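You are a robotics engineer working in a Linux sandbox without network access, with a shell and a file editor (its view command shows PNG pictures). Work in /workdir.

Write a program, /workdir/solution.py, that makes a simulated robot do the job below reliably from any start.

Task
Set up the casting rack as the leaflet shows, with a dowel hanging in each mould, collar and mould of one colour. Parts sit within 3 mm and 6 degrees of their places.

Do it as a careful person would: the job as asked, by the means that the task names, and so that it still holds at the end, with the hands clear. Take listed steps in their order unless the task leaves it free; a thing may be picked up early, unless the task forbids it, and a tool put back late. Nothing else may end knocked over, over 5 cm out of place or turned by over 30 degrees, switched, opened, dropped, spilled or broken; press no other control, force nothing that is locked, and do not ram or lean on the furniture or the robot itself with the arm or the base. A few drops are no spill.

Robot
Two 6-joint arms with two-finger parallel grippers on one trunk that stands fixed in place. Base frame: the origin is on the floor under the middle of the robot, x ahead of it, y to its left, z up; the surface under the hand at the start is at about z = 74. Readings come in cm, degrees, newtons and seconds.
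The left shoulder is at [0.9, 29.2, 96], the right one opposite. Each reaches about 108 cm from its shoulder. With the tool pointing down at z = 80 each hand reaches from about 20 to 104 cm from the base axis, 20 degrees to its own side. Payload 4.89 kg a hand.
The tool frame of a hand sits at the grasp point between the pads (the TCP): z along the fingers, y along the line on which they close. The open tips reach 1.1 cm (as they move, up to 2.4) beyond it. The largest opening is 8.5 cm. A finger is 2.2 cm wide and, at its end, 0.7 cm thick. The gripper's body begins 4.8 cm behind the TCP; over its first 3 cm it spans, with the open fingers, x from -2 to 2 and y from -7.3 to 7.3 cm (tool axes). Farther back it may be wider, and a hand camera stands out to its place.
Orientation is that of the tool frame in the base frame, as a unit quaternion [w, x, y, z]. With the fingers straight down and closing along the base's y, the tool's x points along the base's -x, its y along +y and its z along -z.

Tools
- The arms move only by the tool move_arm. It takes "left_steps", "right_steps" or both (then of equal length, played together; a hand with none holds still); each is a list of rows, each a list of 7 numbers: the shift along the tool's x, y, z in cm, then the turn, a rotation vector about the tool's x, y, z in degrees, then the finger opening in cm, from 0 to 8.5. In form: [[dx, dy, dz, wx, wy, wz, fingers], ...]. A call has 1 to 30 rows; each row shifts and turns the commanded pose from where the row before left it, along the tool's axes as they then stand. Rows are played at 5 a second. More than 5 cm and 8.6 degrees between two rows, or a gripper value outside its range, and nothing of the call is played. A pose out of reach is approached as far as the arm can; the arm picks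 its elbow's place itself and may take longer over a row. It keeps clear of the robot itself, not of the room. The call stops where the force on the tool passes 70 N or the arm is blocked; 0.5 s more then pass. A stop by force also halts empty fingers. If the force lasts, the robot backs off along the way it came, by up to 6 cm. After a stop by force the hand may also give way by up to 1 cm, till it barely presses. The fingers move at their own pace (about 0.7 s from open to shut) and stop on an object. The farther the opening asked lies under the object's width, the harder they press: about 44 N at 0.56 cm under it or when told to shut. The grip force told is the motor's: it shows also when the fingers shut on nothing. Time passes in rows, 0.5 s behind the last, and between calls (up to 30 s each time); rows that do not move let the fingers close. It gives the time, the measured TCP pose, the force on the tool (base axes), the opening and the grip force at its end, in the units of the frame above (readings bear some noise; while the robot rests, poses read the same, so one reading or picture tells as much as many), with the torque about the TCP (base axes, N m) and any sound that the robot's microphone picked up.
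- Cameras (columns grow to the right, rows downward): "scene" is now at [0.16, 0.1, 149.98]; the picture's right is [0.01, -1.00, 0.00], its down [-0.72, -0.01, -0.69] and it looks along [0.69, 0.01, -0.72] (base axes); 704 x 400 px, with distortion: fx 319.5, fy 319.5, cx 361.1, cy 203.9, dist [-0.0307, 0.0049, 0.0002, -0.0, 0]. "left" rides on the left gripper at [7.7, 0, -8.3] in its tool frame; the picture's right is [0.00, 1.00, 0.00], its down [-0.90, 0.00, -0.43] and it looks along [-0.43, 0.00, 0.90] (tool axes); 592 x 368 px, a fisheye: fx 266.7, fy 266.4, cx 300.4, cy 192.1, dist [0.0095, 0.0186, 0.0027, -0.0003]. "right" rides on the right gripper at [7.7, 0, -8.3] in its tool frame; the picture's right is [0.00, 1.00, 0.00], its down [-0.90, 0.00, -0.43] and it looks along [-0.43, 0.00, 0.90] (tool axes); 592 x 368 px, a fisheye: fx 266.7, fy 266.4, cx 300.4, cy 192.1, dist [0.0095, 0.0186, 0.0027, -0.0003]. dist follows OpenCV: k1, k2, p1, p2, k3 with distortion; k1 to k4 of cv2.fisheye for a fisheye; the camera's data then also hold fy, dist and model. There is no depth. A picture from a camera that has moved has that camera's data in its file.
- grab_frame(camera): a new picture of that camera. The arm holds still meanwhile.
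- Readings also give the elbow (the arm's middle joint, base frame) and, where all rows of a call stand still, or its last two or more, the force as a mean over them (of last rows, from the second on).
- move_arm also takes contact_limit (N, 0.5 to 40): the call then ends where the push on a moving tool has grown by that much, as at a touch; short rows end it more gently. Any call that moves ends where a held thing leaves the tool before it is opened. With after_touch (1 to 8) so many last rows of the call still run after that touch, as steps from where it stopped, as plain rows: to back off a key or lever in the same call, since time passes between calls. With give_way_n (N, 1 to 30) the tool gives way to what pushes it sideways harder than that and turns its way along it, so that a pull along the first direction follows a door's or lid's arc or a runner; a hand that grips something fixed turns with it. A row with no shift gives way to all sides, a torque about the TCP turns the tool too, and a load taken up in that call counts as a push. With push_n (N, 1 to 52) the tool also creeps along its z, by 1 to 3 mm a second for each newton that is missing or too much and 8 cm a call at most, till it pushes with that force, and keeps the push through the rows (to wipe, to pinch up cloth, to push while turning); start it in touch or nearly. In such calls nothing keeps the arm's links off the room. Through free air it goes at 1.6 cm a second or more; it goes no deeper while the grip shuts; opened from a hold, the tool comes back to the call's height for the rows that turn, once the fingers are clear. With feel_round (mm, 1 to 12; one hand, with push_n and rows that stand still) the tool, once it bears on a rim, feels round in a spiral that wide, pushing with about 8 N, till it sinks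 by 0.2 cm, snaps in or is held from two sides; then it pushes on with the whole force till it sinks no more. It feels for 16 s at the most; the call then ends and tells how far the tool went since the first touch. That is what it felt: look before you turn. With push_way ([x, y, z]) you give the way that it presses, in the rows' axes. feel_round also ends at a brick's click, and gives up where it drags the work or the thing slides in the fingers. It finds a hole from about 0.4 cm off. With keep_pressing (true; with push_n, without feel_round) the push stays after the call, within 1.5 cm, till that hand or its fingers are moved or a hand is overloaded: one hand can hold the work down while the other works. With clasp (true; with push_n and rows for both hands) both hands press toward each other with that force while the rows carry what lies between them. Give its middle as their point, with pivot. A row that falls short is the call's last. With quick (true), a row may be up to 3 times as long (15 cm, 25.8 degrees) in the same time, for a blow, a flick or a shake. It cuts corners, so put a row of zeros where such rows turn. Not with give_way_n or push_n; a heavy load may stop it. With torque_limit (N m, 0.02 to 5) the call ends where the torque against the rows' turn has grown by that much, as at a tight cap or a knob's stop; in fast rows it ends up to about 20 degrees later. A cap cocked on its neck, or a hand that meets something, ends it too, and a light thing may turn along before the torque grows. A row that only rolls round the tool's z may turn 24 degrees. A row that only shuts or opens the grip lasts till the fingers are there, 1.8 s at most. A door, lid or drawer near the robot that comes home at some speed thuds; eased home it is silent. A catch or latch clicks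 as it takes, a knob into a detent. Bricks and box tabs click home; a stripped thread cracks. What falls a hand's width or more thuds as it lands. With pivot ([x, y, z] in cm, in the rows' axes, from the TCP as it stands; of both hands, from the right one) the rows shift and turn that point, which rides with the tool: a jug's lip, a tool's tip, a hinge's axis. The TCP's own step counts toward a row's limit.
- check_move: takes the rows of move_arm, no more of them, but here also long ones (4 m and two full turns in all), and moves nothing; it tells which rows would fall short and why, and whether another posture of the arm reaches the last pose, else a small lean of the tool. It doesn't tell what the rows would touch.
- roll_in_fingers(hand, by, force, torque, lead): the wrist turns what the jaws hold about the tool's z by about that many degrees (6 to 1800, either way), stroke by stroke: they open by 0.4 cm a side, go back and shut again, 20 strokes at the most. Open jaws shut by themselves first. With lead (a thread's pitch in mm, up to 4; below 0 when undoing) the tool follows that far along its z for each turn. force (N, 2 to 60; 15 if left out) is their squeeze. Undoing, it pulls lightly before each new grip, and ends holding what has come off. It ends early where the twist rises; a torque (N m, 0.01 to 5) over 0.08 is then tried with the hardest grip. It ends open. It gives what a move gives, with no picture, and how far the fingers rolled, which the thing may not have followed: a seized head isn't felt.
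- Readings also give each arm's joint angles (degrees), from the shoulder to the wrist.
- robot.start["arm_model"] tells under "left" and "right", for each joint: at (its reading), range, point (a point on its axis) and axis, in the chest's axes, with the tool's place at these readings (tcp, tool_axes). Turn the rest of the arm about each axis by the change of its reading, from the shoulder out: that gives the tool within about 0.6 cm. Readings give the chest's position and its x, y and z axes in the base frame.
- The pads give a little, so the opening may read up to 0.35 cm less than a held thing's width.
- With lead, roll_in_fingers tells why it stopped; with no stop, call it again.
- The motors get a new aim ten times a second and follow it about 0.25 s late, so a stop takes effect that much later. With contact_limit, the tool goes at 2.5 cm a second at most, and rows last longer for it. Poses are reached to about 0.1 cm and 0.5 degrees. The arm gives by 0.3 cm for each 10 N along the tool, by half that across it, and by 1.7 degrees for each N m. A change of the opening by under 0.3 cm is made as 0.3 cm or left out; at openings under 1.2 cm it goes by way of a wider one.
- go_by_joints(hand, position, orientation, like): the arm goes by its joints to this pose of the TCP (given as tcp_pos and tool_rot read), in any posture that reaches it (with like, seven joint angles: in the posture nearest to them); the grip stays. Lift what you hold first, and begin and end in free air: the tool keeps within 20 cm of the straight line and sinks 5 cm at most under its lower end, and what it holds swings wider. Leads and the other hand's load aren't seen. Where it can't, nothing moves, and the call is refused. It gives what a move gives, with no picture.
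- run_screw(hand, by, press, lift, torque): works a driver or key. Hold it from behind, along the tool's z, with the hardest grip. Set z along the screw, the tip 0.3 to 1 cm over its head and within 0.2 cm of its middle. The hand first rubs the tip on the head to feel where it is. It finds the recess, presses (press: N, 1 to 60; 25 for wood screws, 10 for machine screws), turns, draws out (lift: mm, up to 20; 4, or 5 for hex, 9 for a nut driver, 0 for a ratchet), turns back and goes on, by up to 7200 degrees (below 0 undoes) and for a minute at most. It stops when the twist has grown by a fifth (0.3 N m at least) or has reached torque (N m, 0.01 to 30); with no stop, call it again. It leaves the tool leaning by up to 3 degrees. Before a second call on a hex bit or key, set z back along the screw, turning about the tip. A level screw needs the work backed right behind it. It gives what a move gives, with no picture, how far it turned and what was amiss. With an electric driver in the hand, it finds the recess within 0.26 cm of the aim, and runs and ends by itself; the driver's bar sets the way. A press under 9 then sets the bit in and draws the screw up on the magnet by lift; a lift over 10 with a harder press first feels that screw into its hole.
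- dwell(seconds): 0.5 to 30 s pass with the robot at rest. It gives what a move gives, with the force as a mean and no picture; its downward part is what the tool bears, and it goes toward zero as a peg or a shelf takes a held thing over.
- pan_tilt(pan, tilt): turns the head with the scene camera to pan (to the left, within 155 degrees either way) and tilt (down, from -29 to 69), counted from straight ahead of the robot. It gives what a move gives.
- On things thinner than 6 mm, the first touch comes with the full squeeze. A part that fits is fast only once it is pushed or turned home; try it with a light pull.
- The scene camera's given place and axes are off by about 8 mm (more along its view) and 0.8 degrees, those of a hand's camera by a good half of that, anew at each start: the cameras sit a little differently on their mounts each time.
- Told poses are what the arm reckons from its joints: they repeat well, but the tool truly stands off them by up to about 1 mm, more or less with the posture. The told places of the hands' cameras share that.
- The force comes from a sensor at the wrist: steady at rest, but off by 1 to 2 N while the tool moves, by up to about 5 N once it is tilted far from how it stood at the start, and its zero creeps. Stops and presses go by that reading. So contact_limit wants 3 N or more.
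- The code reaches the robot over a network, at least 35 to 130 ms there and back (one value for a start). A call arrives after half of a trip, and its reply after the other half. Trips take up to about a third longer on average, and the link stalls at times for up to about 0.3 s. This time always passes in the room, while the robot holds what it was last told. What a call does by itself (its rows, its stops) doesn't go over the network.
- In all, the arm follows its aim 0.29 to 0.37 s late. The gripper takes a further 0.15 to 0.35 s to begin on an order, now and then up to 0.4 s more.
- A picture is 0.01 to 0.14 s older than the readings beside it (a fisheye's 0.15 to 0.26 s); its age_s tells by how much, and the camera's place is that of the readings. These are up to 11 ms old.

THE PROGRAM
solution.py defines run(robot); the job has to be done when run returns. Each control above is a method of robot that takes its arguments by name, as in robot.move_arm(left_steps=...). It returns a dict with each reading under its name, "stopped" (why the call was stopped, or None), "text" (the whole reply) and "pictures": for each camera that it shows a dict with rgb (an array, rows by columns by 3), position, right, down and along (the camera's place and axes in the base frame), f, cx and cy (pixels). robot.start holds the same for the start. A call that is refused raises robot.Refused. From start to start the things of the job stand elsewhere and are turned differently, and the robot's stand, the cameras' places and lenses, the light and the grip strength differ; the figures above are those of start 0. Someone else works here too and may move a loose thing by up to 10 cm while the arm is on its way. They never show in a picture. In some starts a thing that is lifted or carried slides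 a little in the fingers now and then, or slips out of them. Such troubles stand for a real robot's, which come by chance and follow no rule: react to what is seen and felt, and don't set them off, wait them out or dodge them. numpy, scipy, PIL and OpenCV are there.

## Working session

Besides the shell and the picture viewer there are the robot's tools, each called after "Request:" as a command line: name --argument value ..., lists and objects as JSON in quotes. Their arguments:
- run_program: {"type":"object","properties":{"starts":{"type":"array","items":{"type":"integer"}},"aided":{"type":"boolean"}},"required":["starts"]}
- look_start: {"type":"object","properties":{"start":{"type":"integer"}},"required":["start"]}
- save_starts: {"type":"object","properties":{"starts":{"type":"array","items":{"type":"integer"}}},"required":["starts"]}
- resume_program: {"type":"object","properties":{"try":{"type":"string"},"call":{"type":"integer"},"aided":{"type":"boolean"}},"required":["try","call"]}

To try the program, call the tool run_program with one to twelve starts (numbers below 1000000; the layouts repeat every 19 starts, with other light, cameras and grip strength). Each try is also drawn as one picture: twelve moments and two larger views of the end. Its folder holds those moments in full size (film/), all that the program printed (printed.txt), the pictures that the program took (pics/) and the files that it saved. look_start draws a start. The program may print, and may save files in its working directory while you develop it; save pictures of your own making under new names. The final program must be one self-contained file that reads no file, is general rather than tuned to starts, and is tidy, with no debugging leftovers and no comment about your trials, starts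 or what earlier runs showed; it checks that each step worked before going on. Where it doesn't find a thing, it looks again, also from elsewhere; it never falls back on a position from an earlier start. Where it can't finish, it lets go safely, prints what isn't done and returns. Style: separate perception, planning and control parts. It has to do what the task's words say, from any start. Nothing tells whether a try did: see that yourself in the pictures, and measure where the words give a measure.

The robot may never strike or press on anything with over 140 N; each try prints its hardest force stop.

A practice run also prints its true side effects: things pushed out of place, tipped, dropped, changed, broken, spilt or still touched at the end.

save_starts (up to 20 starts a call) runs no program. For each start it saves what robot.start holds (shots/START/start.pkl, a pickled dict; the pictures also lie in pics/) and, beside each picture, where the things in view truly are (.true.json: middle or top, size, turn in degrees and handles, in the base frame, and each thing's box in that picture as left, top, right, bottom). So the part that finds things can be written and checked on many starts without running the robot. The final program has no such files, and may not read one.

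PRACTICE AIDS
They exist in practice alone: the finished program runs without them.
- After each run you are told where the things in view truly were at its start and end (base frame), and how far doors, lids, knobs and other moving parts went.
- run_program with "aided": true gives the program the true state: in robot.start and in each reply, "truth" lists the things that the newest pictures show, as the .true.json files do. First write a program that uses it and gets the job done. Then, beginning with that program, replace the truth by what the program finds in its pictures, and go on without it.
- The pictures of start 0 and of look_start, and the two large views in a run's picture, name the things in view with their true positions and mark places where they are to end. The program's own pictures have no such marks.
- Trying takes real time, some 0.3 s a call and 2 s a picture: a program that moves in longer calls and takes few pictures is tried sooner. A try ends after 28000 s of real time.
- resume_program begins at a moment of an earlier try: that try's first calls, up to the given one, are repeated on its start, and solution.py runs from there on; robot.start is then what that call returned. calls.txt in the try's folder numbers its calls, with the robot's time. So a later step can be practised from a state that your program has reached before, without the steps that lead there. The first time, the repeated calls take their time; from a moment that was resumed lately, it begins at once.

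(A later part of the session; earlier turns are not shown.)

Request:
resume_program --try "013_start27" --call 26

```text
start 27: the program ran to its end; ended at 142 s after 32 calls; force stops 0; side effects: none; picture: runs/019_start27/film.png
truly, at the start (base frame, cm): casting rack base middle [75.3, -0.2, 75.1], turned -87.0 degrees; round spirit level middle [85.2, -4.2, 74.9], turned -143.0 degrees; mould jacket middle [61.2, 24.8, 75.7], turned 79.0 degrees; silicone mould middle [72.4, -27.8, 76.4], turned 169.0 degrees; collared dowel middle [86.6, -33.6, 80.4], turned 90.0 degrees; mould jacket middle [63.8, 36.4, 75.7], turned -178.0 degrees; silicone mould middle [70.2, -39.8, 76.4], turned 167.0 degrees; collared dowel middle [86.8, -37.6, 80.4], turned 90.0 degrees; mould jacket middle [73.4, 25.4, 75.7], turned 105.0 degrees; silicone mould middle [60.5, -38.0, 76.4], turned -111.0 degrees; collared dowel middle [86.7, -25.0, 80.4], turned 90.0 degrees; mould jacket middle [70.9, 41.3, 75.7], turned -169.0 degrees; silicone mould middle [98.3, -39.1, 76.4], turned -150.0 degrees; collared dowel middle [86.4, -29.2, 80.4], turned 90.0 degrees; rack upright middle [100.6, 34.2, 80.0], turned 157.0 degrees; rack upright middle [85.9, 22.5, 80.0], turned 3.0 degrees
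truly, at the end (base frame, cm): casting rack base middle [75.3, -0.2, 75.1], turned -87.0 degrees; round spirit level middle [85.2, -4.2, 74.9], turned -143.0 degrees; mould jacket middle [61.2, 24.8, 75.7], turned 79.0 degrees; silicone mould middle [72.4, -27.8, 76.4], turned 169.0 degrees; collared dowel middle [86.6, -33.6, 80.4], turned 90.0 degrees; mould jacket middle [63.8, 36.4, 75.7], turned -178.0 degrees; silicone mould middle [70.2, -39.8, 76.4], turned 167.0 degrees; collared dowel middle [86.8, -37.6, 80.4], turned 90.0 degrees; mould jacket middle [73.4, 25.4, 75.7], turned 105.0 degrees; silicone mould middle [60.5, -38.0, 76.4], turned -111.0 degrees; collared dowel middle [86.7, -25.0, 80.4], turned 90.0 degrees; mould jacket middle [70.9, 41.3, 75.7], turned -169.0 degrees; silicone mould middle [98.3, -39.1, 76.4], turned -150.0 degrees; collared dowel middle [86.4, -29.2, 80.4], turned 90.0 degrees; rack upright middle [76.1, -13.6, 80.7], turned 93.0 degrees; rack upright middle [76.2, 1.0, 77.1], turned -56.0 degrees
[1] upright False left 1.4 3.6 [85. 22. 84.  3. 20.  0.] 0.0
[3]    seen [0.   0.06 0.  ] e0.86 p0.98 n88
[5]    seen [0.06 0.01 0.  ] e0.96 p0.98 n88
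[6]    grip 3.6 3.6 [ 0.6 -0.5  0.2]
[8] DROP upright [83.6  5.8 89.1]
Looking again: the upright slipped out of the fingers.
[18]    merit upright 1.41
[18]   find [('upright', array([76.2,  1. , 77.2]), 90)] []
[19] upright False left 2.9 3.6 [100.  34.  84. -15.  20.   0.] 0.0
[21]    seen [-0.24  0.07  0.  ] e0.92 p0.98 n108
[23]    seen [ 0.08 -0.05  0.  ] e0.97 p0.98 n88
[25]    grip 3.6 3.6 [ 0.1 -0.6  0. ]
[28]    scores [0.94 0.95 0.92 0.81]
[28]    held [-0.1   0.02 -0.    0.03  1.43 -0.01] e0.92 p0.98 n64
[28]    rack [0.1 0.  0. ] -0.03 e0.97 p0.98 n93
[28]    error [0.1  0.22 0.93]
[29]    lowered 0 0 1.23 [ 0.2  0.1 -0.7]
[30]    lowered 9 9 -0.01 [-1.2  1.3  6.9]
[32]    rack [-0.05 -0.01  0.  ] 0.01 e0.96 p0.98 n86
[32]    verify [ 0.04 -0.14  0.  ] e0.86 p0.98 n70
Stopped: enough
real time 118 cpu 9 calls 32
```

```bash
cd /workdir; ls; wc -l src/*.py; cat build.py; ls runs 2>/dev/null | tail -30
```

```text
build.py
dev
mont.py
pics
runs
shots
solution.py
src
st
start0
up.py
v
    14 src/00_head.py
   163 src/10_geometry.py
   235 src/20_parts.py
   510 src/30_perception.py
   276 src/35_scene.py
   433 src/40_planning.py
    91 src/50_control.py
   348 src/60_job.py
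  2070 total
import glob,sys,json
dev='--dev' in sys.argv
parts=[open(f).read().rstrip('\n')+'\n' for f in sorted(glob.glob('/workdir/src/*.py'))]
src='\n\n'.join(parts)
if dev:
    opt=dict(eval('dict('+(sys.argv[2] if len(sys.argv)>2 else '')+')'))
    src+=open('/workdir/dev/hook.py').read().replace("_json.loads('''@OPT@''')",repr(opt))
else: src=''.join(l for l in src.splitlines(True) if not l.rstrip().endswith('# dev'))
open('/workdir/solution.py','w').write(src)
compile(src,'solution.py','exec'); print(len(src.splitlines()),'lines')
002_start1
003_start1
004_start1
005_start0
005_start1
005_start2
005_start3
005_start4
005_start5
006_start0
007_start0
008_start0
009_start0
010_start5
011_start1
012_start21
012_start22
012_start23
013_start25
013_start26
013_start27
013_start28
014_start27
015_start27
016_start27
017_start27
018_start27
019_start27
```

```bash
cd /workdir; cat src/00_head.py src/10_geometry.py src/20_parts.py
```

```text
"""Sets up the casting rack as its leaflet shows.

The order is the leaflet's: spirit level, four jackets, four moulds, two uprights, the bar, four dowels.
Lengths are in cm, angles in degrees, forces in N, and places in the robot's base frame unless told otherwise.
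"""

import itertools
import time
from collections import namedtuple

import cv2
import numpy as np
from scipy import ndimage
from scipy.spatial.transform import Rotation
# ---------------------------------------------------------------------------
# Geometry
# ---------------------------------------------------------------------------

EX, EY, EZ = np.eye(3)


def turn(vector):
    """Rotation matrix of a rotation vector in radians."""
    return cv2.Rodrigues(np.asarray(vector, float))[0]


def turn_vector(matrix):
    return Rotation.from_matrix(matrix).as_rotvec()


def about(axis, degrees):
    return turn(axis * np.radians(degrees))


def angle_between(a, b):
    return float(np.degrees(np.arctan2(np.linalg.norm(np.cross(a, b)), np.dot(a, b))))


def wrap(degrees, period=360.0):
    return (degrees + period / 2) % period - period / 2


def unit(vectors):
    return vectors / (np.linalg.norm(vectors, axis=-1, keepdims=True) + 1e-12)


class Pose:
    """A rigid placement: position p (cm) and rotation matrix R, which products keep orthonormal."""

    def __init__(self, p=(0.0, 0.0, 0.0), R=np.eye(3)):
        self.p = np.array(p, float)
        self.R = R

    @staticmethod
    def flat(x, y, z, yaw=0.0):
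        return Pose((x, y, z), about(EZ, yaw))

    def __mul__(self, other):
        R = self.R @ other.R
        return Pose(self.R @ other.p + self.p, 1.5 * R - 0.5 * R @ R.T @ R)

    def inverse(self):
        return Pose(-self.R.T @ self.p, self.R.T)

    def to_world(self, points):
        return np.asarray(points, float) @ self.R.T + self.p

    def to_local(self, points):
        return (np.asarray(points, float) - self.p) @ self.R

    def shifted(self, shift):
        return Pose(self.p + shift, self.R)

    def nudged(self, step):
        """Shifted by step[:3] (cm) and turned by step[3:] (degrees) in its own axes."""
        return self * Pose(step[:3], turn(np.radians(step[3:])))

    def step_to(self, other):
        """The step for which self.nudged(step) equals other."""
        return np.r_[self.to_local(other.p), np.degrees(turn_vector(self.R.T @ other.R))]

    def toward(self, other, share):
        return self.nudged(self.step_to(other) * share)

    @property
    def yaw(self):
        return float(np.degrees(np.arctan2(self.R[1, 0], self.R[0, 0])))

    @property
    def tilt(self):
        return angle_between(self.R[:, 2], EZ)


def slab_span(origin, direction, low, high):
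    """Where rays enter and leave the space between two parallel planes."""
    direction = np.where(np.abs(direction) < 1e-9, 1e-9, direction)
    a, b = (low - origin) / direction, (high - origin) / direction
    return np.minimum(a, b), np.maximum(a, b)


class Box:
    """A solid block between two corners."""

    def __init__(self, low, high):
        self.low, self.high = np.minimum(low, high).astype(float), np.maximum(low, high).astype(float)

    def distance(self, points):
        excess = np.maximum(self.low - points, points - self.high)
        return np.linalg.norm(np.maximum(excess, 0), axis=-1) + np.minimum(excess.max(-1), 0)

    def hides(self, points, eye, margin):
        enter, leave = slab_span(points, eye - points, self.low - margin, self.high + margin)
        return np.maximum(enter.max(-1), 0) < np.minimum(leave.min(-1), 1)

    def surface(self, spacing):
        axes = [np.linspace(a, b, int(np.ceil((b - a) / spacing)) + 1) for a, b in zip(self.low, self.high)]
        grid = np.stack(np.meshgrid(*axes), -1).reshape(-1, 3)
        return grid[self.distance(grid) > -1e-6]


class Rod:
    """A solid cylinder along z."""

    def __init__(self, radius, bottom, top):
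        self.radius, self.bottom, self.top = radius, bottom, top

    def distance(self, points):
        side = np.hypot(points[..., 0], points[..., 1]) - self.radius
        end = np.maximum(self.bottom - points[..., 2], points[..., 2] - self.top)
        return np.hypot(np.maximum(side, 0), np.maximum(end, 0)) + np.minimum(np.maximum(side, end), 0)

    def hides(self, points, eye, margin):
        ray = eye - points
        a = (ray[:, :2] ** 2).sum(1) + 1e-12
        middle = -(ray[:, :2] * points[:, :2]).sum(1) / a
        square = middle ** 2 - ((points[:, :2] ** 2).sum(1) - (self.radius + margin) ** 2) / a
        half = np.sqrt(np.maximum(square, 0))
        enter, leave = slab_span(points[:, 2], ray[:, 2], self.bottom - margin, self.top + margin)
        return np.maximum(np.maximum(enter, middle - half), 0) < np.minimum(np.minimum(leave, middle + half), 1)

    def surface(self, spacing):
        count = max(6, int(np.ceil(2 * np.pi * self.radius / spacing)))
        angles = np.arange(count) * 2 * np.pi / count
        heights = np.linspace(self.bottom, self.top, int(np.ceil((self.top - self.bottom) / spacing)) + 1)
        return np.array([(self.radius * np.cos(a), self.radius * np.sin(a), z) for z in heights for a in angles])


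def line(a, b, count):
    """Samples of a straight edge, as rows of point and tangent."""
    a, b = np.array(a, float), np.array(b, float)
    share = np.linspace(0.5, count - 0.5, count)[:, None] / count
    return np.hstack([a + share * (b - a), np.tile(unit(b - a), (count, 1))])


def ring(x, z, radius, count):
    angles = (np.arange(count) + 0.5) * 2 * np.pi / count
    c, s, zero = np.cos(angles), np.sin(angles), np.zeros(count)
    return np.stack([x + radius * c, radius * s, zero + z, -s, c, zero], 1)


def oblong(x, y, z, length, width, along, across):
    a, b, c, d = [(x + i * length / 2, y + j * width / 2, z) for i, j in ((-1, -1), (1, -1), (1, 1), (-1, 1))]
    return np.vstack([line(a, b, along), line(b, c, across), line(c, d, along), line(d, a, across)])


def block_edges(length, width, height, along, across, up):
    posts = [line((i * length / 2, j * width / 2, 0), (i * length / 2, j * width / 2, height), up)
             for i in (-1, 1) for j in (-1, 1)]
    return np.vstack([oblong(0, 0, z, length, width, along, across) for z in (0, height)] + posts)


def flanks(eye, radius, bottom, top, count):
    """The two outlines of a cylinder along z, as seen from the eye."""
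    spread = np.arccos(min(1.0, radius / max(np.hypot(eye[0], eye[1]), 1e-9)))
    angles = np.arctan2(eye[1], eye[0]) + np.array([-spread, spread])
    return np.vstack([line((x, y, bottom), (x, y, top), count)
                      for x, y in zip(radius * np.cos(angles), radius * np.sin(angles))])
# ---------------------------------------------------------------------------
# The kit and the hand
# ---------------------------------------------------------------------------

TABLE_Z = 74.0
HANDS = ("left", "right")
COLOURS = ("purple", "yellow", "pink", "teal")

RACK_MIDDLE = -2.3
STATIONS = 6.8 * np.array([-1.5, -0.5, 0.5, 1.5])
POSTS = np.array([-15.7, 15.7])
LEVEL_X = 18.0
LABEL_Y = -3.8
BASE_TOP = 2.2
LEVEL_FLOOR, RECESS_FLOOR, SLOT_FLOOR = 1.6, 1.3, 0.7
JACKET_TOP = 3.5
UPRIGHT_TOP = 10.0
PIN_TOP = 12.0
BAR_TOP = 1.4
COLLAR_FOOT, COLLAR_MIDDLE, BAND_TOP = 9.0, 10.0, 3.0
DOWEL_STAND_FLOOR, STAND_TOP, BAR_REST_TOP = 0.5, 3.5, 1.2
PLACE_TOLERANCE, TURN_TOLERANCE, SIGHT_ERROR = 0.3, 6.0, 0.15

STANDING = np.eye(3)
ON_SIDE = about(EY, 90)
ON_EDGE = about(EX, 90)
ON_HEAD = about(EX, 180)


class Shape:
    """What a kind of part looks like, in its own frame: z up, the origin under its middle.

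    solids: its volume.  creases: its fixed edges.  barrels: the cylinders whose outlines show.
    painted: points that show its colour from any side.  period: the turn that maps it onto itself, 0 if round.
    """

    def __init__(self, name, solids, creases, painted, barrels=(), period=0, spacing=0.9):
        self.name, self.solids, self.barrels, self.period = name, solids, barrels, period
        self.creases = np.vstack(creases)
        self.painted = np.vstack(painted)[:, :3]
        self.skin = np.vstack([solid.surface(spacing) for solid in solids])
        self.middle = (self.skin.min(0) + self.skin.max(0)) / 2
        self.radius = np.linalg.norm(self.skin - self.middle, axis=1).max()

    def edges(self, eye):
        return np.vstack([self.creases] + [flanks(eye, *barrel) for barrel in self.barrels])

    def distance(self, points):
        return np.min([solid.distance(points) for solid in self.solids], axis=0)


def plain(name, *solids):
    """A shape that is only kept clear of."""
    return Shape(name, list(solids), [np.zeros((0, 6))], [np.zeros((0, 3))], period=360, spacing=10)


BASE = Shape(
    "base", [Box((-20.3, -4.8, 0), (20.3, 4.8, BASE_TOP))],
    [oblong(0, 0, BASE_TOP, 40.6, 9.6, 60, 16), ring(LEVEL_X, BASE_TOP, 1.55, 12)]
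    + [oblong(RACK_MIDDLE + x, LABEL_Y, BASE_TOP, 4.0, 1.2, 6, 3) for x in STATIONS]
    + [ring(RACK_MIDDLE + x, BASE_TOP, 2.65, 16) for x in STATIONS]
    + [oblong(RACK_MIDDLE + x, 0, BASE_TOP, 2.0, 3.82, 3, 5) for x in POSTS],
    [line((-19, y, BASE_TOP), (19, y, BASE_TOP), 20) for y in (-2.8, 3.2, 4.0)], period=360)
LEVEL = Shape(
    "spirit level", [Rod(1.38, 0, 1.8)],
    [ring(0, 1.82, 1.18, 20), ring(0, 1.63, 1.35, 12), ring(0, 1.83, 0.29, 16), ring(0, 0, 1.37, 32)],
    [ring(0, 1.8, 0.8, 12)], barrels=[(1.37, 0, 1.6, 4)])
JACKET = Shape(
    "jacket", [Rod(2.46, 0, 3.5)],
    [ring(0, 3.48, 2.47, 36), ring(0, 3.48, 2.22, 36), ring(0, 0, 2.46, 36)],
    [ring(0, z, 2.15, 10) for z in (1.0, 1.75, 2.5)], barrels=[(2.46, 0, 3.5, 7)])
MOULD = Shape(
    "mould", [Rod(2.4, 3.6, 4.8), Rod(2.08, 0, 3.6)],
    [ring(0, 4.8, 2.4, 36), ring(0, 4.82, 1.82, 36), ring(0, 3.6, 2.4, 24), ring(0, 0, 2.08, 32)],
    [ring(0, 4.7, 2.1, 12), ring(0, 4.0, 1.5, 8), ring(0, 2.0, 1.4, 8)],
    barrels=[(2.4, 3.6, 4.8, 3), (2.08, 0, 3.6, 6)])
UPRIGHT = Shape(
    "upright", [Box((-0.9, -1.8, 0), (0.9, 1.8, UPRIGHT_TOP)), Rod(0.4, UPRIGHT_TOP, PIN_TOP)],
    [block_edges(1.8, 3.6, UPRIGHT_TOP - 0.1, 8, 12, 14)],
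    [line((0, y, 0.5), (0, y, 9.0), 8) for y in (-1.1, 0, 1.1)],
    barrels=[(0.4, UPRIGHT_TOP, 11.6, 4)], period=180)
BAR = Shape(
    "bar", [Box((-17.5, -1.5, 0), (17.5, 1.5, BAR_TOP))],
    [block_edges(35.0, 3.0, BAR_TOP, 50, 8, 2)]
    + [ring(x, BAR_TOP - 0.1, 0.36, 12) for x in STATIONS] + [ring(x, BAR_TOP - 0.1, 0.44, 12) for x in POSTS],
    [line((-17, y, BAR_TOP), (17, y, BAR_TOP), 20) for y in (-0.95, 0.95)], period=180)
DOWEL = Shape(
    "dowel", [Rod(0.89, 9.2, 10.8), Rod(0.3, 0, 11.8)],
    [ring(0, 11.85, 0.3, 10), ring(0, 10.8, 0.89, 24), ring(0, 9.2, 0.89, 24), ring(0, 0, 0.3, 16)],
    [ring(0, 9.6, 0.55, 8), ring(0, 10.1, 0.6, 8)],
    barrels=[(0.89, 9.2, 10.8, 4), (0.3, 0, COLLAR_FOOT, 14), (0.3, 10.8, 11.8, 2)])

LEAFLET_FOOT = Shape("leaflet foot", [Box((-21, 0, 0), (21, 3, 0.2))], [np.zeros((0, 6))],
                     [line((-20, 1, 0.1), (20, 1, 0.1), 10)], period=360)
LEAFLET = Shape("leaflet", [Box((-21, 0, 0), (21, 15, 32))],
                [line((-20.7, 0, 0.1), (20.7, 0, 0.1), 40)] + [line((x, 0, 0), (x, 0, 24), 24) for x in (-20.7, 20.7)],
                [np.zeros((0, 3))], period=360, spacing=10)
LEAFLET_LEAN = 26.0

KIT = ([(UPRIGHT, "walnut", 2)] + [(shape, colour, 1) for shape in (MOULD, DOWEL) for colour in COLOURS]
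       + [(JACKET, "grey", 4), (LEVEL, "lime", 1), (BAR, "white", 1)])


class Body:
    """A thing on the table. seat is the place in the rack that it has been given, if any."""

    def __init__(self, shape, pose, colour=None):
        self.shape, self.pose, self.colour = shape, pose, colour
        self.seat = None

    def __str__(self):
        return f"{self.colour} {self.shape.name}" if self.shape in (MOULD, DOWEL) else self.shape.name

    @property
    def middle(self):
        return self.pose.to_world(self.shape.middle)

    def distance(self, points):
        return self.shape.distance(self.pose.to_local(points))

    def hides(self, points, eye, margin):
        points, eye = self.pose.to_local(points), self.pose.to_local(eye)
        return np.any([solid.hides(points, eye, margin) for solid in self.shape.solids], axis=0)

    @property
    def skin(self):
        return self.pose.to_world(self.shape.skin)

    @property
    def materials(self):
        """What tells a tall part's outline from the edges of the hole under it."""
        return {UPRIGHT: ("walnut",), DOWEL: ("pine", "board", "pink", self.colour)}.get(self.shape, ())

    @property
    def hidden_below(self):
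        """How far up a dowel that stands as in its stand can't be seen."""
        in_stand = self.shape is DOWEL and self.standing and self.pose.p[2] < TABLE_Z + DOWEL_STAND_FLOOR + 0.3
        return STAND_TOP - DOWEL_STAND_FLOOR + 0.5 if in_stand else -np.inf

    @property
    def standing(self):
        return self.pose.tilt < 8

    def at(self, pose):
        return Body(self.shape, pose, self.colour)


class Seat:
    """A part's place in the rack: its x along the base, the height of its foot, and that at which it first engages.

    A part that bears less than slack above its place is taken to be home.
    """

    def __init__(self, shape, colour, x, height, mouth, supports=()):
        self.shape, self.colour, self.supports = shape, colour, supports
        self.place = Pose((x, 0, height))
        self.depth = mouth - height
        self.slack = np.clip(0.4 * self.depth, 0.3, 0.6)
        self.part = None

    def __str__(self):
        return str(Body(self.shape, self.place, self.colour))

    def holds(self, body, base):
        """Whether a body sits in this seat."""
        if (body.shape, body.colour) != (self.shape, self.colour):
            return False
        nominal = base.pose * self.place
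        step = nominal.step_to(aligned(self.shape, body.pose, nominal))
        off = np.linalg.norm(body.middle - nominal.to_world(self.shape.middle))
        return off < PLACE_TOLERANCE + SIGHT_ERROR and np.linalg.norm(step[3:]) < TURN_TOLERANCE

    def target(self, base):
        """Where the part has to go, given where the parts that carry it really are."""
        nominal = base.pose * self.place
        if not self.supports:
            return nominal
        if self.shape is BAR:
            a, b = [seat.part.pose.to_world(PIN_TOP * EZ) for seat in self.supports]
            return Pose.flat(*(a + b)[:2] / 2, nominal.p[2], np.degrees(np.arctan2(*(b - a)[1::-1])))
        support = self.supports[0]
        designed = base.pose * support.place
        return aligned(support.shape, support.part.pose, designed) * designed.inverse() * nominal


class Spot:
    """A place on the table where a part is set down for a while."""

    supports, slack = (), 1.2

    def __init__(self, pose, depth=0.5):
        self.pose, self.depth = pose, depth

    def target(self, base):
        return self.pose


def aligned(shape, pose, other):
    """Of the poses in which a shape looks just as in this one, the nearest to the other."""
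    between = pose.R.T @ other.R
    angle = np.degrees(np.arctan2(between[1, 0] - between[0, 1], between[0, 0] + between[1, 1]))
    return pose * Pose.flat(0, 0, 0, angle - wrap(angle, shape.period) if shape.period else angle)


def rack_seats(labels):
    """The seats in the leaflet's order, as one list for each of its steps."""
    jackets = [Seat(JACKET, "grey", RACK_MIDDLE + x, RECESS_FLOOR, BASE_TOP) for x in STATIONS]
    moulds = [Seat(MOULD, colour, RACK_MIDDLE + x, RECESS_FLOOR, RECESS_FLOOR + JACKET_TOP, [jacket])
              for x, colour, jacket in zip(STATIONS, labels, jackets)]
    uprights = [Seat(UPRIGHT, "walnut", RACK_MIDDLE + x, SLOT_FLOOR, BASE_TOP) for x in POSTS]
    bar = Seat(BAR, "white", RACK_MIDDLE, SLOT_FLOOR + UPRIGHT_TOP, SLOT_FLOOR + PIN_TOP, uprights)
    top = SLOT_FLOOR + UPRIGHT_TOP + BAR_TOP
    dowels = [Seat(DOWEL, colour, RACK_MIDDLE + x, top - COLLAR_FOOT, top, [bar]) for x, colour in zip(STATIONS, labels)]
    return [[Seat(LEVEL, "lime", LEVEL_X, LEVEL_FLOOR, BASE_TOP)], jackets, moulds, uprights, [bar], dowels]


WIDEST = 8.5
PAD_WIDTH, PAD_DEPTH = 2.2, 0.8
CAMERA_MOUNT = Pose((7.69, 0, -8.355), about(EY, -25.48) @ about(EZ, 90))


def fingertip(opening):
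    """How far the tips reach beyond the TCP; they swing forward on their links as they close."""
    swing = np.sqrt(5.715 ** 2 - (3.76 - (WIDEST - opening) / 2) ** 2) - 4.3
    return min(2.4, 1.1 + swing)


def finger_solids(opening):
    """The fingers and their links, in the tool frame."""
    tip, inner = fingertip(opening), opening / 2
    return [box for side in (-1, 1) for box in (
        Box((-1.1, side * inner, tip), (1.1, side * (inner + 0.8), tip - 1.2)),
        Box((-1.1, side * inner, tip - 0.9), (1.1, side * (inner + 1.45), tip - 3.8)),
        Box((-1.9, side * inner, tip - 3.7), (1.9, side * (inner + 3.05), tip - 6.0)),
        Box((-1.9, side * min(inner, 1.5), tip - 5.8), (1.9, side * max(inner + 3.05, 6.6), -9.5)))]
```

```bash
cd /workdir; cat src/30_perception.py
```

```text
# ---------------------------------------------------------------------------
# Perception: pictures
# ---------------------------------------------------------------------------

# Each material is a stretch in the plane of log(red / green) and log(blue / green), from lit to shaded.
HUES = {
    "table": ((-0.19, 0.17), (-0.27, 0.23)),
    "grey": ((-0.10, 0.11), (-0.11, 0.15)),
    "neutral": ((0.0, 0.0), (-0.02, 0.02)),
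    "pine": ((0.08, -0.19), (0.24, -0.47)),
    "board": ((0.13, -0.12), (0.20, -0.20)),
    "walnut": ((0.26, -0.23), (0.44, -0.46)),
    "lime": ((-0.14, -0.55), (-0.24, -1.5)),
    "yellow": ((0.14, -0.8), (0.28, -2.2)),
    "teal": ((-0.62, 0.03), (-2.2, 0.05)),
    "purple": ((0.18, 0.32), (0.8, 1.15)),
    "pink": ((0.40, 0.19), (1.0, 0.42)),
}
MATERIALS = list(HUES) + ["white", "unseen"]
KINDRED = {"grey": ("neutral",), "white": ("neutral",), "walnut": ("board",), "pine": ("board",)}
HUE_RANGE, HUE_STEP = 2.5, 0.01
TABLE_RGB = np.array([76.5, 95.0, 115.3], np.float32)
DARK_LEVEL, WHITE_LEVEL = 45.0, 135.0
PAINT_CONTRAST = 30.0


def hue_table():
    """The nearest material for every pair of colour ratios."""
    axis = np.arange(-HUE_RANGE, HUE_RANGE + HUE_STEP / 2, HUE_STEP)
    grid = np.stack(np.meshgrid(axis, axis, indexing="ij"), -1)
    gaps = []
    for a, b in np.array(list(HUES.values())):
        share = np.clip((grid - a) @ (b - a) / np.dot(b - a, b - a), 0, 1)
        gaps.append(np.linalg.norm(grid - a - share[..., None] * (b - a), axis=-1))
    return np.argmin(gaps, axis=0).astype(np.uint8)


HUE_TABLE = hue_table()


def painted_as(labels, colour):
    """Which labels a thing of this colour may show, in shade or in light thrown back by its surroundings."""
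    return np.isin(labels, [MATERIALS.index(material) for material in (colour,) + KINDRED.get(colour, ())])


def sample(image, pixels, mode=cv2.INTER_LINEAR):
    """The image's values at a two-dimensional array of pixel positions."""
    return cv2.remap(image, pixels.astype(np.float32), None, mode, borderMode=cv2.BORDER_REPLICATE)


class Camera:
    """A hand camera: how it sits off its told mount, and how it renders the table's blue."""

    def __init__(self):
        self.error = Pose()
        self.table_rgb = None

    def balance(self, image):
        """The picture scaled so that the table has its reference colour."""
        pixels = image[::3, ::3].reshape(-1, 3)
        first = self.table_rgb is None
        if first:
            blueness = np.log((pixels[:, 2] + 5) / (pixels[:, 0] + 5))
            bluish = (pixels[:, 1] > pixels[:, 0]) & (pixels[:, 2] > 1.08 * pixels[:, 1]) & (pixels[:, 1] > 40)
            chosen = pixels[bluish & (blueness > 0.24)]
            self.table_rgb = np.median(chosen, axis=0) if len(chosen) > 200 else TABLE_RGB
        table = pixels[classify(pixels * TABLE_RGB / self.table_rgb) == MATERIALS.index("table")]
        if len(table) > 0.06 * len(pixels):
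            seen = np.median(table, axis=0)
            cast = self.table_rgb / self.table_rgb[1]
            self.table_rgb = seen[1] * (cast + (1.0 if first else 0.15) * (seen / seen[1] - cast))
        return image * (TABLE_RGB / self.table_rgb).astype(np.float32)


def classify(image):
    logs = np.log(image + 8)
    red, blue = [np.round((np.clip(logs[..., k] - logs[..., 1], -HUE_RANGE, HUE_RANGE) + HUE_RANGE) / HUE_STEP)
                 .astype(int) for k in (0, 2)]
    labels = HUE_TABLE[red, blue]
    pale = np.isin(labels, [MATERIALS.index("neutral"), MATERIALS.index("grey")])
    labels[pale & (image[..., 1] > WHITE_LEVEL)] = MATERIALS.index("white")
    dull = np.isin(labels, [MATERIALS.index(material) for material in ("table", "neutral", "board", "pine")])
    labels[dull & (image[..., 1] < DARK_LEVEL)] = MATERIALS.index("grey")
    return labels


class View:
    """One picture of a hand's fisheye camera, with its gradients and its materials."""

    LENS_CIRCLE = 1.08

    def __init__(self, picture, camera, opening):
        u, _, vt = np.linalg.svd(np.stack([picture["right"], picture["down"], picture["along"]], 1))
        self.told = Pose(picture["position"], u @ vt)
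        self.tool = self.told * CAMERA_MOUNT.inverse()
        self.camera, self.opening = camera, opening
        self.fingers = Body(plain("fingers", *finger_solids(opening)), self.tool)
        self.focal = np.array([picture["f"], picture["fy"]], float)
        self.centre = np.array([picture["cx"], picture["cy"]], float)
        self.distortion = np.array(picture["dist"], float)
        raw = np.asarray(picture["rgb"], np.float32)
        self.size = np.array(raw.shape[1::-1])
        self.image = camera.balance(cv2.GaussianBlur(raw, (0, 0), 0.6))
        self.labels = classify(cv2.GaussianBlur(self.image, (0, 0), 0.9))
        self.gx = cv2.Sobel(self.image, cv2.CV_32F, 1, 0, ksize=3) / 8
        self.gy = cv2.Sobel(self.image, cv2.CV_32F, 0, 1, ksize=3) / 8
        tensor = np.stack([(a * b).sum(-1) for a, b in ((self.gx, self.gx), (self.gx, self.gy), (self.gy, self.gy))], -1)
        tensor = cv2.GaussianBlur(tensor, (0, 0), 0.8)
        self.edginess = tensor / (tensor[..., :1] + tensor[..., 2:] + 25.0)
        self.masks = {}

    @property
    def pose(self):
        return self.told * self.camera.error

    def project(self, points):
        local = self.pose.to_local(points)
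        side = np.hypot(local[..., 0], local[..., 1]) + 1e-9
        angle = np.arctan2(side, local[..., 2])
        bent = angle * np.polyval(np.r_[self.distortion[::-1], 1.0], angle ** 2)
        return local[..., :2] * (bent / side)[..., None] * self.focal + self.centre

    def shows(self, points, bodies=(), margin=0.25):
        """Which points lie in the picture, hidden neither by the fingers nor by these bodies."""
        pixels, eye = self.project(points), self.pose.p
        shown = (pixels > 4).all(1) & (pixels < self.size - 5).all(1)
        shown &= np.linalg.norm((pixels - self.centre) / self.focal, axis=1) < self.LENS_CIRCLE
        for body in [self.fingers, *bodies]:
            shown &= ~body.hides(points, eye, margin)
        return shown

    def materials(self, points, bodies=()):
        columns, rows = self.project(points).round().clip(0, self.size - 1).astype(int).T
        return np.where(self.shows(points, bodies, 0.1), self.labels[rows, columns], MATERIALS.index("unseen"))

    def outline(self, body, others):
        """The visible edge samples of a body: points in its own frame, their pixels and the edges' normals there."""
        eye = body.pose.to_local(self.pose.p)
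        edges = body.shape.edges(eye)
        lifted = edges[:, :3] + 0.25 * unit(eye - edges[:, :3])
        shown = self.shows(body.pose.to_world(lifted), others, 0.15) & (edges[:, 2] > body.hidden_below)
        for solid in body.shape.solids:
            shown &= ~solid.hides(lifted, eye, -0.02)
        points, tangents = edges[shown, :3], edges[shown, 3:]
        pixels = self.project(body.pose.to_world(points))
        along = unit(self.project(body.pose.to_world(points + 0.01 * tangents)) - pixels)
        return points, pixels, along[:, ::-1] * (1, -1)

    def paint_mask(self, materials):
        """How much each pixel shows one of these materials, and the gradients of that."""
        if materials not in self.masks:
            shown = np.isin(self.labels, [MATERIALS.index(material) for material in materials]).astype(np.float32)
            mask = cv2.GaussianBlur(shown, (0, 0), 0.7)
            self.masks[materials] = np.dstack([cv2.dilate(mask, np.ones((3, 3)))]
                                              + [cv2.Sobel(mask, cv2.CV_32F, *axis) / 8 for axis in ((1, 0), (0, 1))])
        return self.masks[materials]

    def nearest_edges(self, pixels, normals, reach, materials=()):
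        """For each sample the offset along its normal to the likeliest edge, and a weight from 0 to 1.

        With materials, edges beside one of them are preferred, and their border counts as an edge even in shade.
        """
        steps = np.arange(-reach - 0.5, reach + 0.51, 0.5)
        slope = paint = 0
        for aside in (-1, 0, 1):
            spots = (pixels + aside * normals[:, ::-1] * (-1, 1))[:, None] + steps[:, None] * normals[:, None]
            slope = slope + sum(sample(gradient, spots, cv2.INTER_CUBIC) * normals[:, k, None, None]
                                for k, gradient in enumerate((self.gx, self.gy))) / 3
            if materials:
                paint = paint + sample(self.paint_mask(materials), spots) / 3
        strength = np.linalg.norm(slope, axis=2)
        own = np.ones(strength.shape)
        if materials:
            strength = np.hypot(strength, PAINT_CONTRAST * (paint[..., 1:] * normals[:, None]).sum(2))
            own = 0.35 + 0.65 * (2 * paint[..., 0]).clip(0, 1) ** 2
        before, here, after = strength[:, :-2], strength[:, 1:-1], strength[:, 2:]
        merit = ((here >= before) & (here > after)) * np.sqrt(here) * own[:, 1:-1] * np.exp(-(steps[1:-1] / reach) ** 2)
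        best = np.arange(len(pixels)), merit.argmax(1)
        bend = np.minimum(before[best] - 2 * here[best] + after[best], -1e-6)
        offsets = steps[1:-1][best[1]] + np.clip(0.25 * (before[best] - after[best]) / bend, -0.5, 0.5)
        return offsets, (merit[best] > 0) * np.clip((here[best] - 1.0) / 4.0, 0, 1)


# ---------------------------------------------------------------------------
# Perception: fitting the parts' edges to the pictures
# ---------------------------------------------------------------------------

PIXEL_NOISE = 0.8
FINE = (3, 2, 1.5, 1.5)
COARSE = (6, 4, 3, 2, 1.5, 1.5)
WIDE = (16, 14, 12, 10, 8, 6, 4, 3, 2, 2)
ON_TABLE = np.array([1.0, 1.0, 0, 0, 0, 10.0])

Evidence = namedtuple("Evidence", "edges paint count")


def adjust(apply, spread, body, views, others, reaches):
    """Finds the step for apply() that lays the body's edges on those of the pictures.

    spread is how far each component of the step is expected to go; components with none stay at zero.
    """
    free = np.flatnonzero(spread)
    prior = np.diag(1 / spread[free] ** 2)
    step = np.zeros(len(spread))
    for reach in reaches:
        apply(step)
        matches = []
        for view in views:
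            points, pixels, normals = view.outline(body, others)
            if len(points):
                matches.append((view, points, pixels, normals, *view.nearest_edges(pixels, normals, reach, body.materials)))
        if not matches:
            break
        offsets, trust = [np.concatenate([match[k] for match in matches]) for k in (4, 5)]
        slopes = []
        for k in free:
            apply(step + 1e-3 * np.eye(len(step))[k])
            slopes.append(np.concatenate([((view.project(body.pose.to_world(points)) - pixels) * normals).sum(1)
                                          for view, points, pixels, normals, _, _ in matches]) / 1e-3)
        slopes = np.stack(slopes, 1)
        change = np.zeros(len(free))
        for scale in (0.6 * reach, 0.35 * reach, 0.3 * reach):
            weights = trust / (1 + ((offsets - slopes @ change) / scale) ** 2) / PIXEL_NOISE ** 2
            change = np.linalg.solve(slopes.T @ (slopes * weights[:, None]) + prior,
                                     slopes.T @ (weights * offsets) - prior @ step[free])
        step[free] += change
    apply(step)
    return step


def fit(body, views, others, spread, reaches=FINE, pivot=None):
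    """A copy of the body, moved onto its edges. The freedom is given in the pivot's axes (the table's if none)."""
    pivot = pivot or Pose(body.middle)
    moved, carried = body.at(body.pose), pivot.inverse() * body.pose

    def apply(step):
        moved.pose = pivot.nudged(step) * carried

    adjust(apply, np.asarray(spread, float), moved, views, others, reaches)
    return moved


def evidence(body, views, others):
    """The shares of the body's visible edges and paint that the pictures bear out, and the count of edge samples."""
    hits, paint = [np.zeros(0)], [np.zeros(0)]
    for view in views:
        _, pixels, normals = view.outline(body, others)
        if len(pixels):
            tolerance = 0.55 + 0.05 * view.focal[0] / max(10, np.linalg.norm(body.middle - view.pose.p))
            offsets, trust = view.nearest_edges(pixels, normals, 2, body.materials)
            hits.append(np.minimum(1, 2 * trust) * (np.abs(offsets) < tolerance))
        found = view.materials(body.pose.to_world(body.shape.painted), others)
        paint.append(painted_as(found[found != MATERIALS.index("unseen")], body.colour))
    hits, paint = np.concatenate(hits), np.concatenate(paint)
    return Evidence(hits.sum() / (len(hits) + 3), (paint.sum() + 0.5) / (len(paint) + 1), len(hits))


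def convincing(found, edges=0.55):
    return found.count >= 20 and found.edges > edges and found.paint > 0.3


def scan(body, poses, shifts, views, others, paint_weight=0.4):
    """A copy of the body at the one of these poses, plus one of these shifts, that suits the pictures best."""
    best, best_score = body, -np.inf
    for pose in poses:
        trial = body.at(pose)
        edge_sum, edge_count, paint_sum, paint_count = np.zeros(len(shifts)), 10, 0, 2
        for view in views:
            points, _, normals = view.outline(trial, others)
            if len(points):
                tensor = sample(view.edginess, view.project(pose.to_world(points) + shifts[:, None]))
                across = np.stack([normals[:, 0] ** 2 - 0.3, 2 * normals.prod(1), normals[:, 1] ** 2 - 0.3], 1)
                edge_sum, edge_count = edge_sum + (tensor * across).sum((1, 2)), edge_count + len(points)
            painted = pose.to_world(body.shape.painted)
            painted = painted[view.shows(painted, others, 0.1)]
            if len(painted):
                found = sample(view.labels, view.project(painted + shifts[:, None]), cv2.INTER_NEAREST)
                paint_sum = paint_sum + painted_as(found, body.colour).sum(1)
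                paint_count += len(painted)
        scores = edge_sum / edge_count + paint_weight * paint_sum / paint_count
        if scores.max() > best_score:
            best, best_score = body.at(pose.shifted(shifts[scores.argmax()])), scores.max()
    return best


def swings(body, pivot, angles):
    """The body's poses when it is swung about the pivot's y by each of these angles."""
    return [pivot * Pose(R=about(EY, angle)) * pivot.inverse() * body.pose for angle in angles]


def swung_to_band(dowel, view, pivot):
    """The dowel, swung so that the top of its red band lies where the view shows it; its flanks can't tell that."""
    facing = 0.3 * unit(dowel.pose.to_local(view.pose.p) * (1, 1, 0))
    heights = np.arange(-1.85, 1.9, 0.1)
    poses = swings(dowel, pivot, np.arange(-30, 30, 0.1))
    points = np.array([pose.to_world(facing + (BAND_TOP + heights[:, None]) * EZ) for pose in poses])
    red, green, _ = sample(view.image, view.project(points)).transpose(2, 0, 1)
    contrast = -2 * (((red - green) / (red + 10)).clip(0.05) * np.sign(heights)).mean(1)
    stretches, count = ndimage.label(contrast > 0.15)
    best = (contrast * (stretches == 1)).argmax()
    log("   band", round(best / 10 - 30, 1), round(contrast[best], 2))  # dev
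    askance = angle_between(view.pose.p - points[best, 0], poses[best].R[:, 2]) > 10
    return dowel.at(poses[best]) if count and askance and view.shows(points[best]).all() else dowel


def shift_grid(a, b, reach, spacing):
    steps = np.arange(-reach, reach + spacing / 2, spacing)
    return np.array([i * a + j * b for i in steps for j in steps])


def turned(body, degrees):
    """The body's pose, turned about the vertical through its middle."""
    middle = body.middle
    return Pose(middle, about(EZ, degrees)) * body.pose.shifted(-middle)


def best_views(body, views, others, count):
    """Those of the views that show the most of the body from nearest."""
    def worth(view):
        return len(view.outline(body, others)[0]) / np.linalg.norm(view.pose.p - body.middle) ** 1.5

    return sorted(views, key=worth, reverse=True)[:count]


def calibrate(base, cameras, views):
    """Fits the base's place and the cameras' mounts together. Returns the base."""
    first, errors = base.pose, [camera.error for camera in cameras]
    moved = base.at(first)

    def apply(step):
        moved.pose = first.nudged(step[:6])
        for k, camera in enumerate(cameras):
            camera.error = errors[k].nudged(step[6 * k + 6:6 * k + 12])

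    spread = np.r_[ON_TABLE, np.tile([0.6, 0.6, 0.6, 0.5, 0.5, 0.5], len(cameras))]
    adjust(apply, spread, moved, views, (), WIDE)
    return moved


# ---------------------------------------------------------------------------
# Perception: searching the table
# ---------------------------------------------------------------------------

class Chart:
    """What several views show in level slices over an area, on a grid."""

    CELL = 0.5

    def __init__(self, views, low, high):
        self.views = views
        self.origin = np.array(low, float)
        axes = [np.arange(a, b, self.CELL) for a, b in zip(low, high)]
        self.cells = np.stack(np.meshgrid(*axes, indexing="ij"), -1)
        self.slices = {}

    def slice(self, height):
        """For each view the material that it shows at each cell, and how much that counts."""
        points = np.dstack([self.cells, np.full(self.cells.shape[:2], TABLE_Z + height)])
        layers = self.slices.setdefault(height, [])
        for view in self.views[len(layers):]:
            found = view.materials(points.reshape(-1, 3)).reshape(points.shape[:2])
            nearness = (30 / np.linalg.norm(points - view.pose.p, axis=-1)) ** 2
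            layers.append((found, (found != MATERIALS.index("unseen")) * nearness))
        return layers

    def share(self, material, height):
        layers = self.slice(round(height, 1))
        hits = sum((labels == MATERIALS.index(material)) * weight for labels, weight in layers)
        return (hits / (sum(weight for _, weight in layers) + 0.05)).astype(np.float32)

    def spots(self, shape, colour, rest, yaws, allowed, count):
        """Likely poses of a shape that rests so: where its sections show its colour and their surroundings don't."""
        heights = rest.to_world(shape.painted)[:, 2]
        heights = np.unique(np.round(np.percentile(heights, (15, 50, 85)), 1))
        patch = self.patch(shape.radius + 2)
        shares = [self.share(colour, height) for height in heights]
        poses = [Pose(R=about(EZ, yaw)) * rest for yaw in yaws]
        scores = np.zeros((len(poses),) + self.cells.shape[:2])
        for score, pose in zip(scores, poses):
            for height, share in zip(heights, shares):
                score += standing_out(share, shape.distance(pose.to_local(patch + (height - 0.1) * EZ))) / len(heights)
        best = scores.max(0) * allowed
        return [poses[scores[:, i, j].argmax()].shifted(np.r_[self.cells[i, j], TABLE_Z])
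                for i, j in peaks(best, count)]

    def knobs(self, colour, radius, heights, allowed, count):
        """Likely places, at any of these heights, of a small thing of this colour."""
        gap = np.linalg.norm(self.patch(radius + 2), axis=-1) - radius
        scores = np.array([standing_out(self.share(colour, height), gap) * allowed for height in heights])
        return [np.r_[self.cells[i, j], TABLE_Z + heights[k]] for k, i, j in peaks(scores, count)]

    def patch(self, radius):
        """The cells round the origin, as far as this radius."""
        steps = self.CELL * np.arange(-int(radius / self.CELL), int(radius / self.CELL) + 1)
        return np.stack(np.meshgrid(steps, steps, [0.0], indexing="ij"), -1)[:, :, 0]


def standing_out(share, gap):
    """At each cell, how much more of a material shows in a section than round it; gap is the distance from that."""
    inside, around = gap < 0.05, (gap > 0.4) & (gap < 1.5)
    return cv2.filter2D(share, -1, (inside / max(inside.sum(), 1) - 0.7 * around / around.sum()).astype(np.float32))


def peaks(scores, count):
    """The indices of the highest summits."""
    found = np.argwhere((scores == ndimage.maximum_filter(scores, 7)) & (scores > 0.12))
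    return sorted(map(tuple, found), key=lambda cell: -scores[cell])[:count]


def dowels_from(collar, colour, views, count):
    """Dowels with their collar at this place, pointing in the ways that best suit the wood and the red band."""
    ranks = np.arange(4000) + 0.5
    tilts, yaws = np.arccos(1 - 2 * ranks / len(ranks)), np.pi * (1 + 5 ** 0.5) * ranks
    attitudes = Rotation.from_euler("ZY", np.c_[yaws, tilts]).as_matrix()
    heights = np.arange(0.5, COLLAR_FOOT, 1.0)
    points = collar + attitudes[:, None, :, 2] * (heights - COLLAR_MIDDLE)[:, None]
    scores = np.where(points[:, 0, 2] > TABLE_Z - 0.3, 0.0, -np.inf)
    for view in views:
        found = view.materials(points.reshape(-1, 3)).reshape(len(attitudes), -1)
        scores += np.where(heights < BAND_TOP, 3 * painted_as(found, "pink"), painted_as(found, "pine")).sum(1)
    for _ in range(count):
        attitude = attitudes[scores.argmax()]
        yield Body(DOWEL, Pose(collar - COLLAR_MIDDLE * attitude[:, 2], attitude), colour)
        scores[attitudes[:, :, 2] @ attitude[:, 2] > 0.97] = -np.inf


class Clutter:
    """The wooden stands and rests, carved out of the views and kept as a field of distances."""

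    LAYERS = 9

    def __init__(self, chart, allowed, bodies):
        self.origin = np.r_[chart.origin, TABLE_Z]
        taken = allowed & (chart.share("table", 0.0) < 0.5)
        volume = np.zeros(taken.shape + (self.LAYERS + 8,), bool)
        for layer in range(self.LAYERS):
            cells = chart.cells[taken]
            if not len(cells):
                break
            points = np.c_[cells, np.full(len(cells), TABLE_Z + layer * Chart.CELL)]
            found = np.array([view.materials(points, bodies) for view in chart.views])
            seen = found != MATERIALS.index("unseen")
            solid = seen & (found != MATERIALS.index("table")) & (found != MATERIALS.index("grey"))
            taken[taken] = solid.sum(0) > 0.85 * seen.sum(0)
            volume[..., layer] = taken = ndimage.binary_opening(taken, np.ones((2, 2)))
        volume[0, 0, 0] = True
        self.gaps = ((ndimage.distance_transform_edt(~volume) - 0.5) * Chart.CELL).astype(np.float32)

    def distance(self, points):
        cells = np.moveaxis((points - self.origin) / Chart.CELL, -1, 0)
        return ndimage.map_coordinates(self.gaps, cells, order=1, mode="nearest")


def resting(shape, attitude, lift=0.0):
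    """The pose of a shape that lies in this attitude on a level plane, with its middle over the origin."""
    middle = attitude @ shape.middle
    return Pose((-middle[0], -middle[1], lift - (shape.skin @ attitude.T)[:, 2].min()), attitude)


def find_table(chart):
    """The blue table top as its pose and its half sizes, with x pointing away from the robot."""
    blue = ndimage.binary_opening(chart.share("table", 0.0) > 0.5, iterations=2)
    regions, count = ndimage.label(ndimage.binary_dilation(blue, iterations=4))
    if not count:
        return None
    cells = chart.cells[blue & (regions == 1 + np.bincount(regions[regions > 0] - 1).argmax())]
    frame = Pose.flat(0, 0, TABLE_Z, wrap(cv2.minAreaRect(cells.astype(np.float32))[2], 90))
    low, high = np.percentile(cells @ frame.R[:2, :2], (0.1, 99.9), axis=0)
    return frame * Pose(np.r_[(low + high) / 2, 0]), (high - low) / 2 + Chart.CELL


def read_labels(base, views):
    """The colour of the label at each station of the base, and how clearly the least clear one shows."""
    votes = np.zeros((len(STATIONS), len(COLOURS)))
    for station, x in enumerate(RACK_MIDDLE + STATIONS):
        points = base.pose.to_world(line((x - 1.5, LABEL_Y, BASE_TOP), (x + 1.5, LABEL_Y, BASE_TOP), 6)[:, :3])
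        found = np.concatenate([view.materials(points) for view in views])
        found = found[found != MATERIALS.index("unseen")]
        votes[station] = [(found == MATERIALS.index(colour)).sum() / max(len(found), 1) for colour in COLOURS]
    stations = np.arange(len(STATIONS))
    order = max(itertools.permutations(stations), key=lambda order: votes[stations, order].sum())
    return [COLOURS[k] for k in order], votes[stations, order].min()


def find_base(chart):
    """The base's rough pose, from cameras that need not be calibrated yet."""
    best, best_score = None, 0.0
    everywhere = np.ones(chart.cells.shape[:2])
    for pose in chart.spots(BASE, "pine", resting(BASE, STANDING), np.arange(0, 180, 3), everywhere, 3):
        for half_turn in (0, 180):
            base = Body(BASE, pose * Pose.flat(0, 0, 0, half_turn), "pine")
            score = 0
            for view in best_views(base, chart.views, (), 2):
                seen = scan(base, [turned(base, a) for a in (-3, 0, 3)], shift_grid(EX, EY, 2.0, 0.4), [view], ())
                score += read_labels(seen, [view])[1] + evidence(seen, [view], ()).paint
            if score > best_score:
                best, best_score = base, score
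    return best if best_score > 1.2 else None


def find_leaflet(chart, base):
    """The leaflet, which leans back from a line behind the base."""
    behind = base.pose.to_local(np.dstack([chart.cells, np.zeros(chart.cells.shape[:2])]))[..., 1]
    away = np.sign(base.pose.R[0, 1])
    yaws = -90 + np.arange(-12, 12.1, 1.5)
    poses = chart.spots(LEAFLET_FOOT, "white", resting(LEAFLET_FOOT, STANDING), yaws, behind * away > 5, 1)
    if not poses:
        return None
    leaflet = Body(LEAFLET, poses[0] * Pose(R=about(EX, -LEAFLET_LEAN)))
    return fit(leaflet, best_views(leaflet, chart.views, [base], 6), [base], ON_TABLE, WIDE)
```

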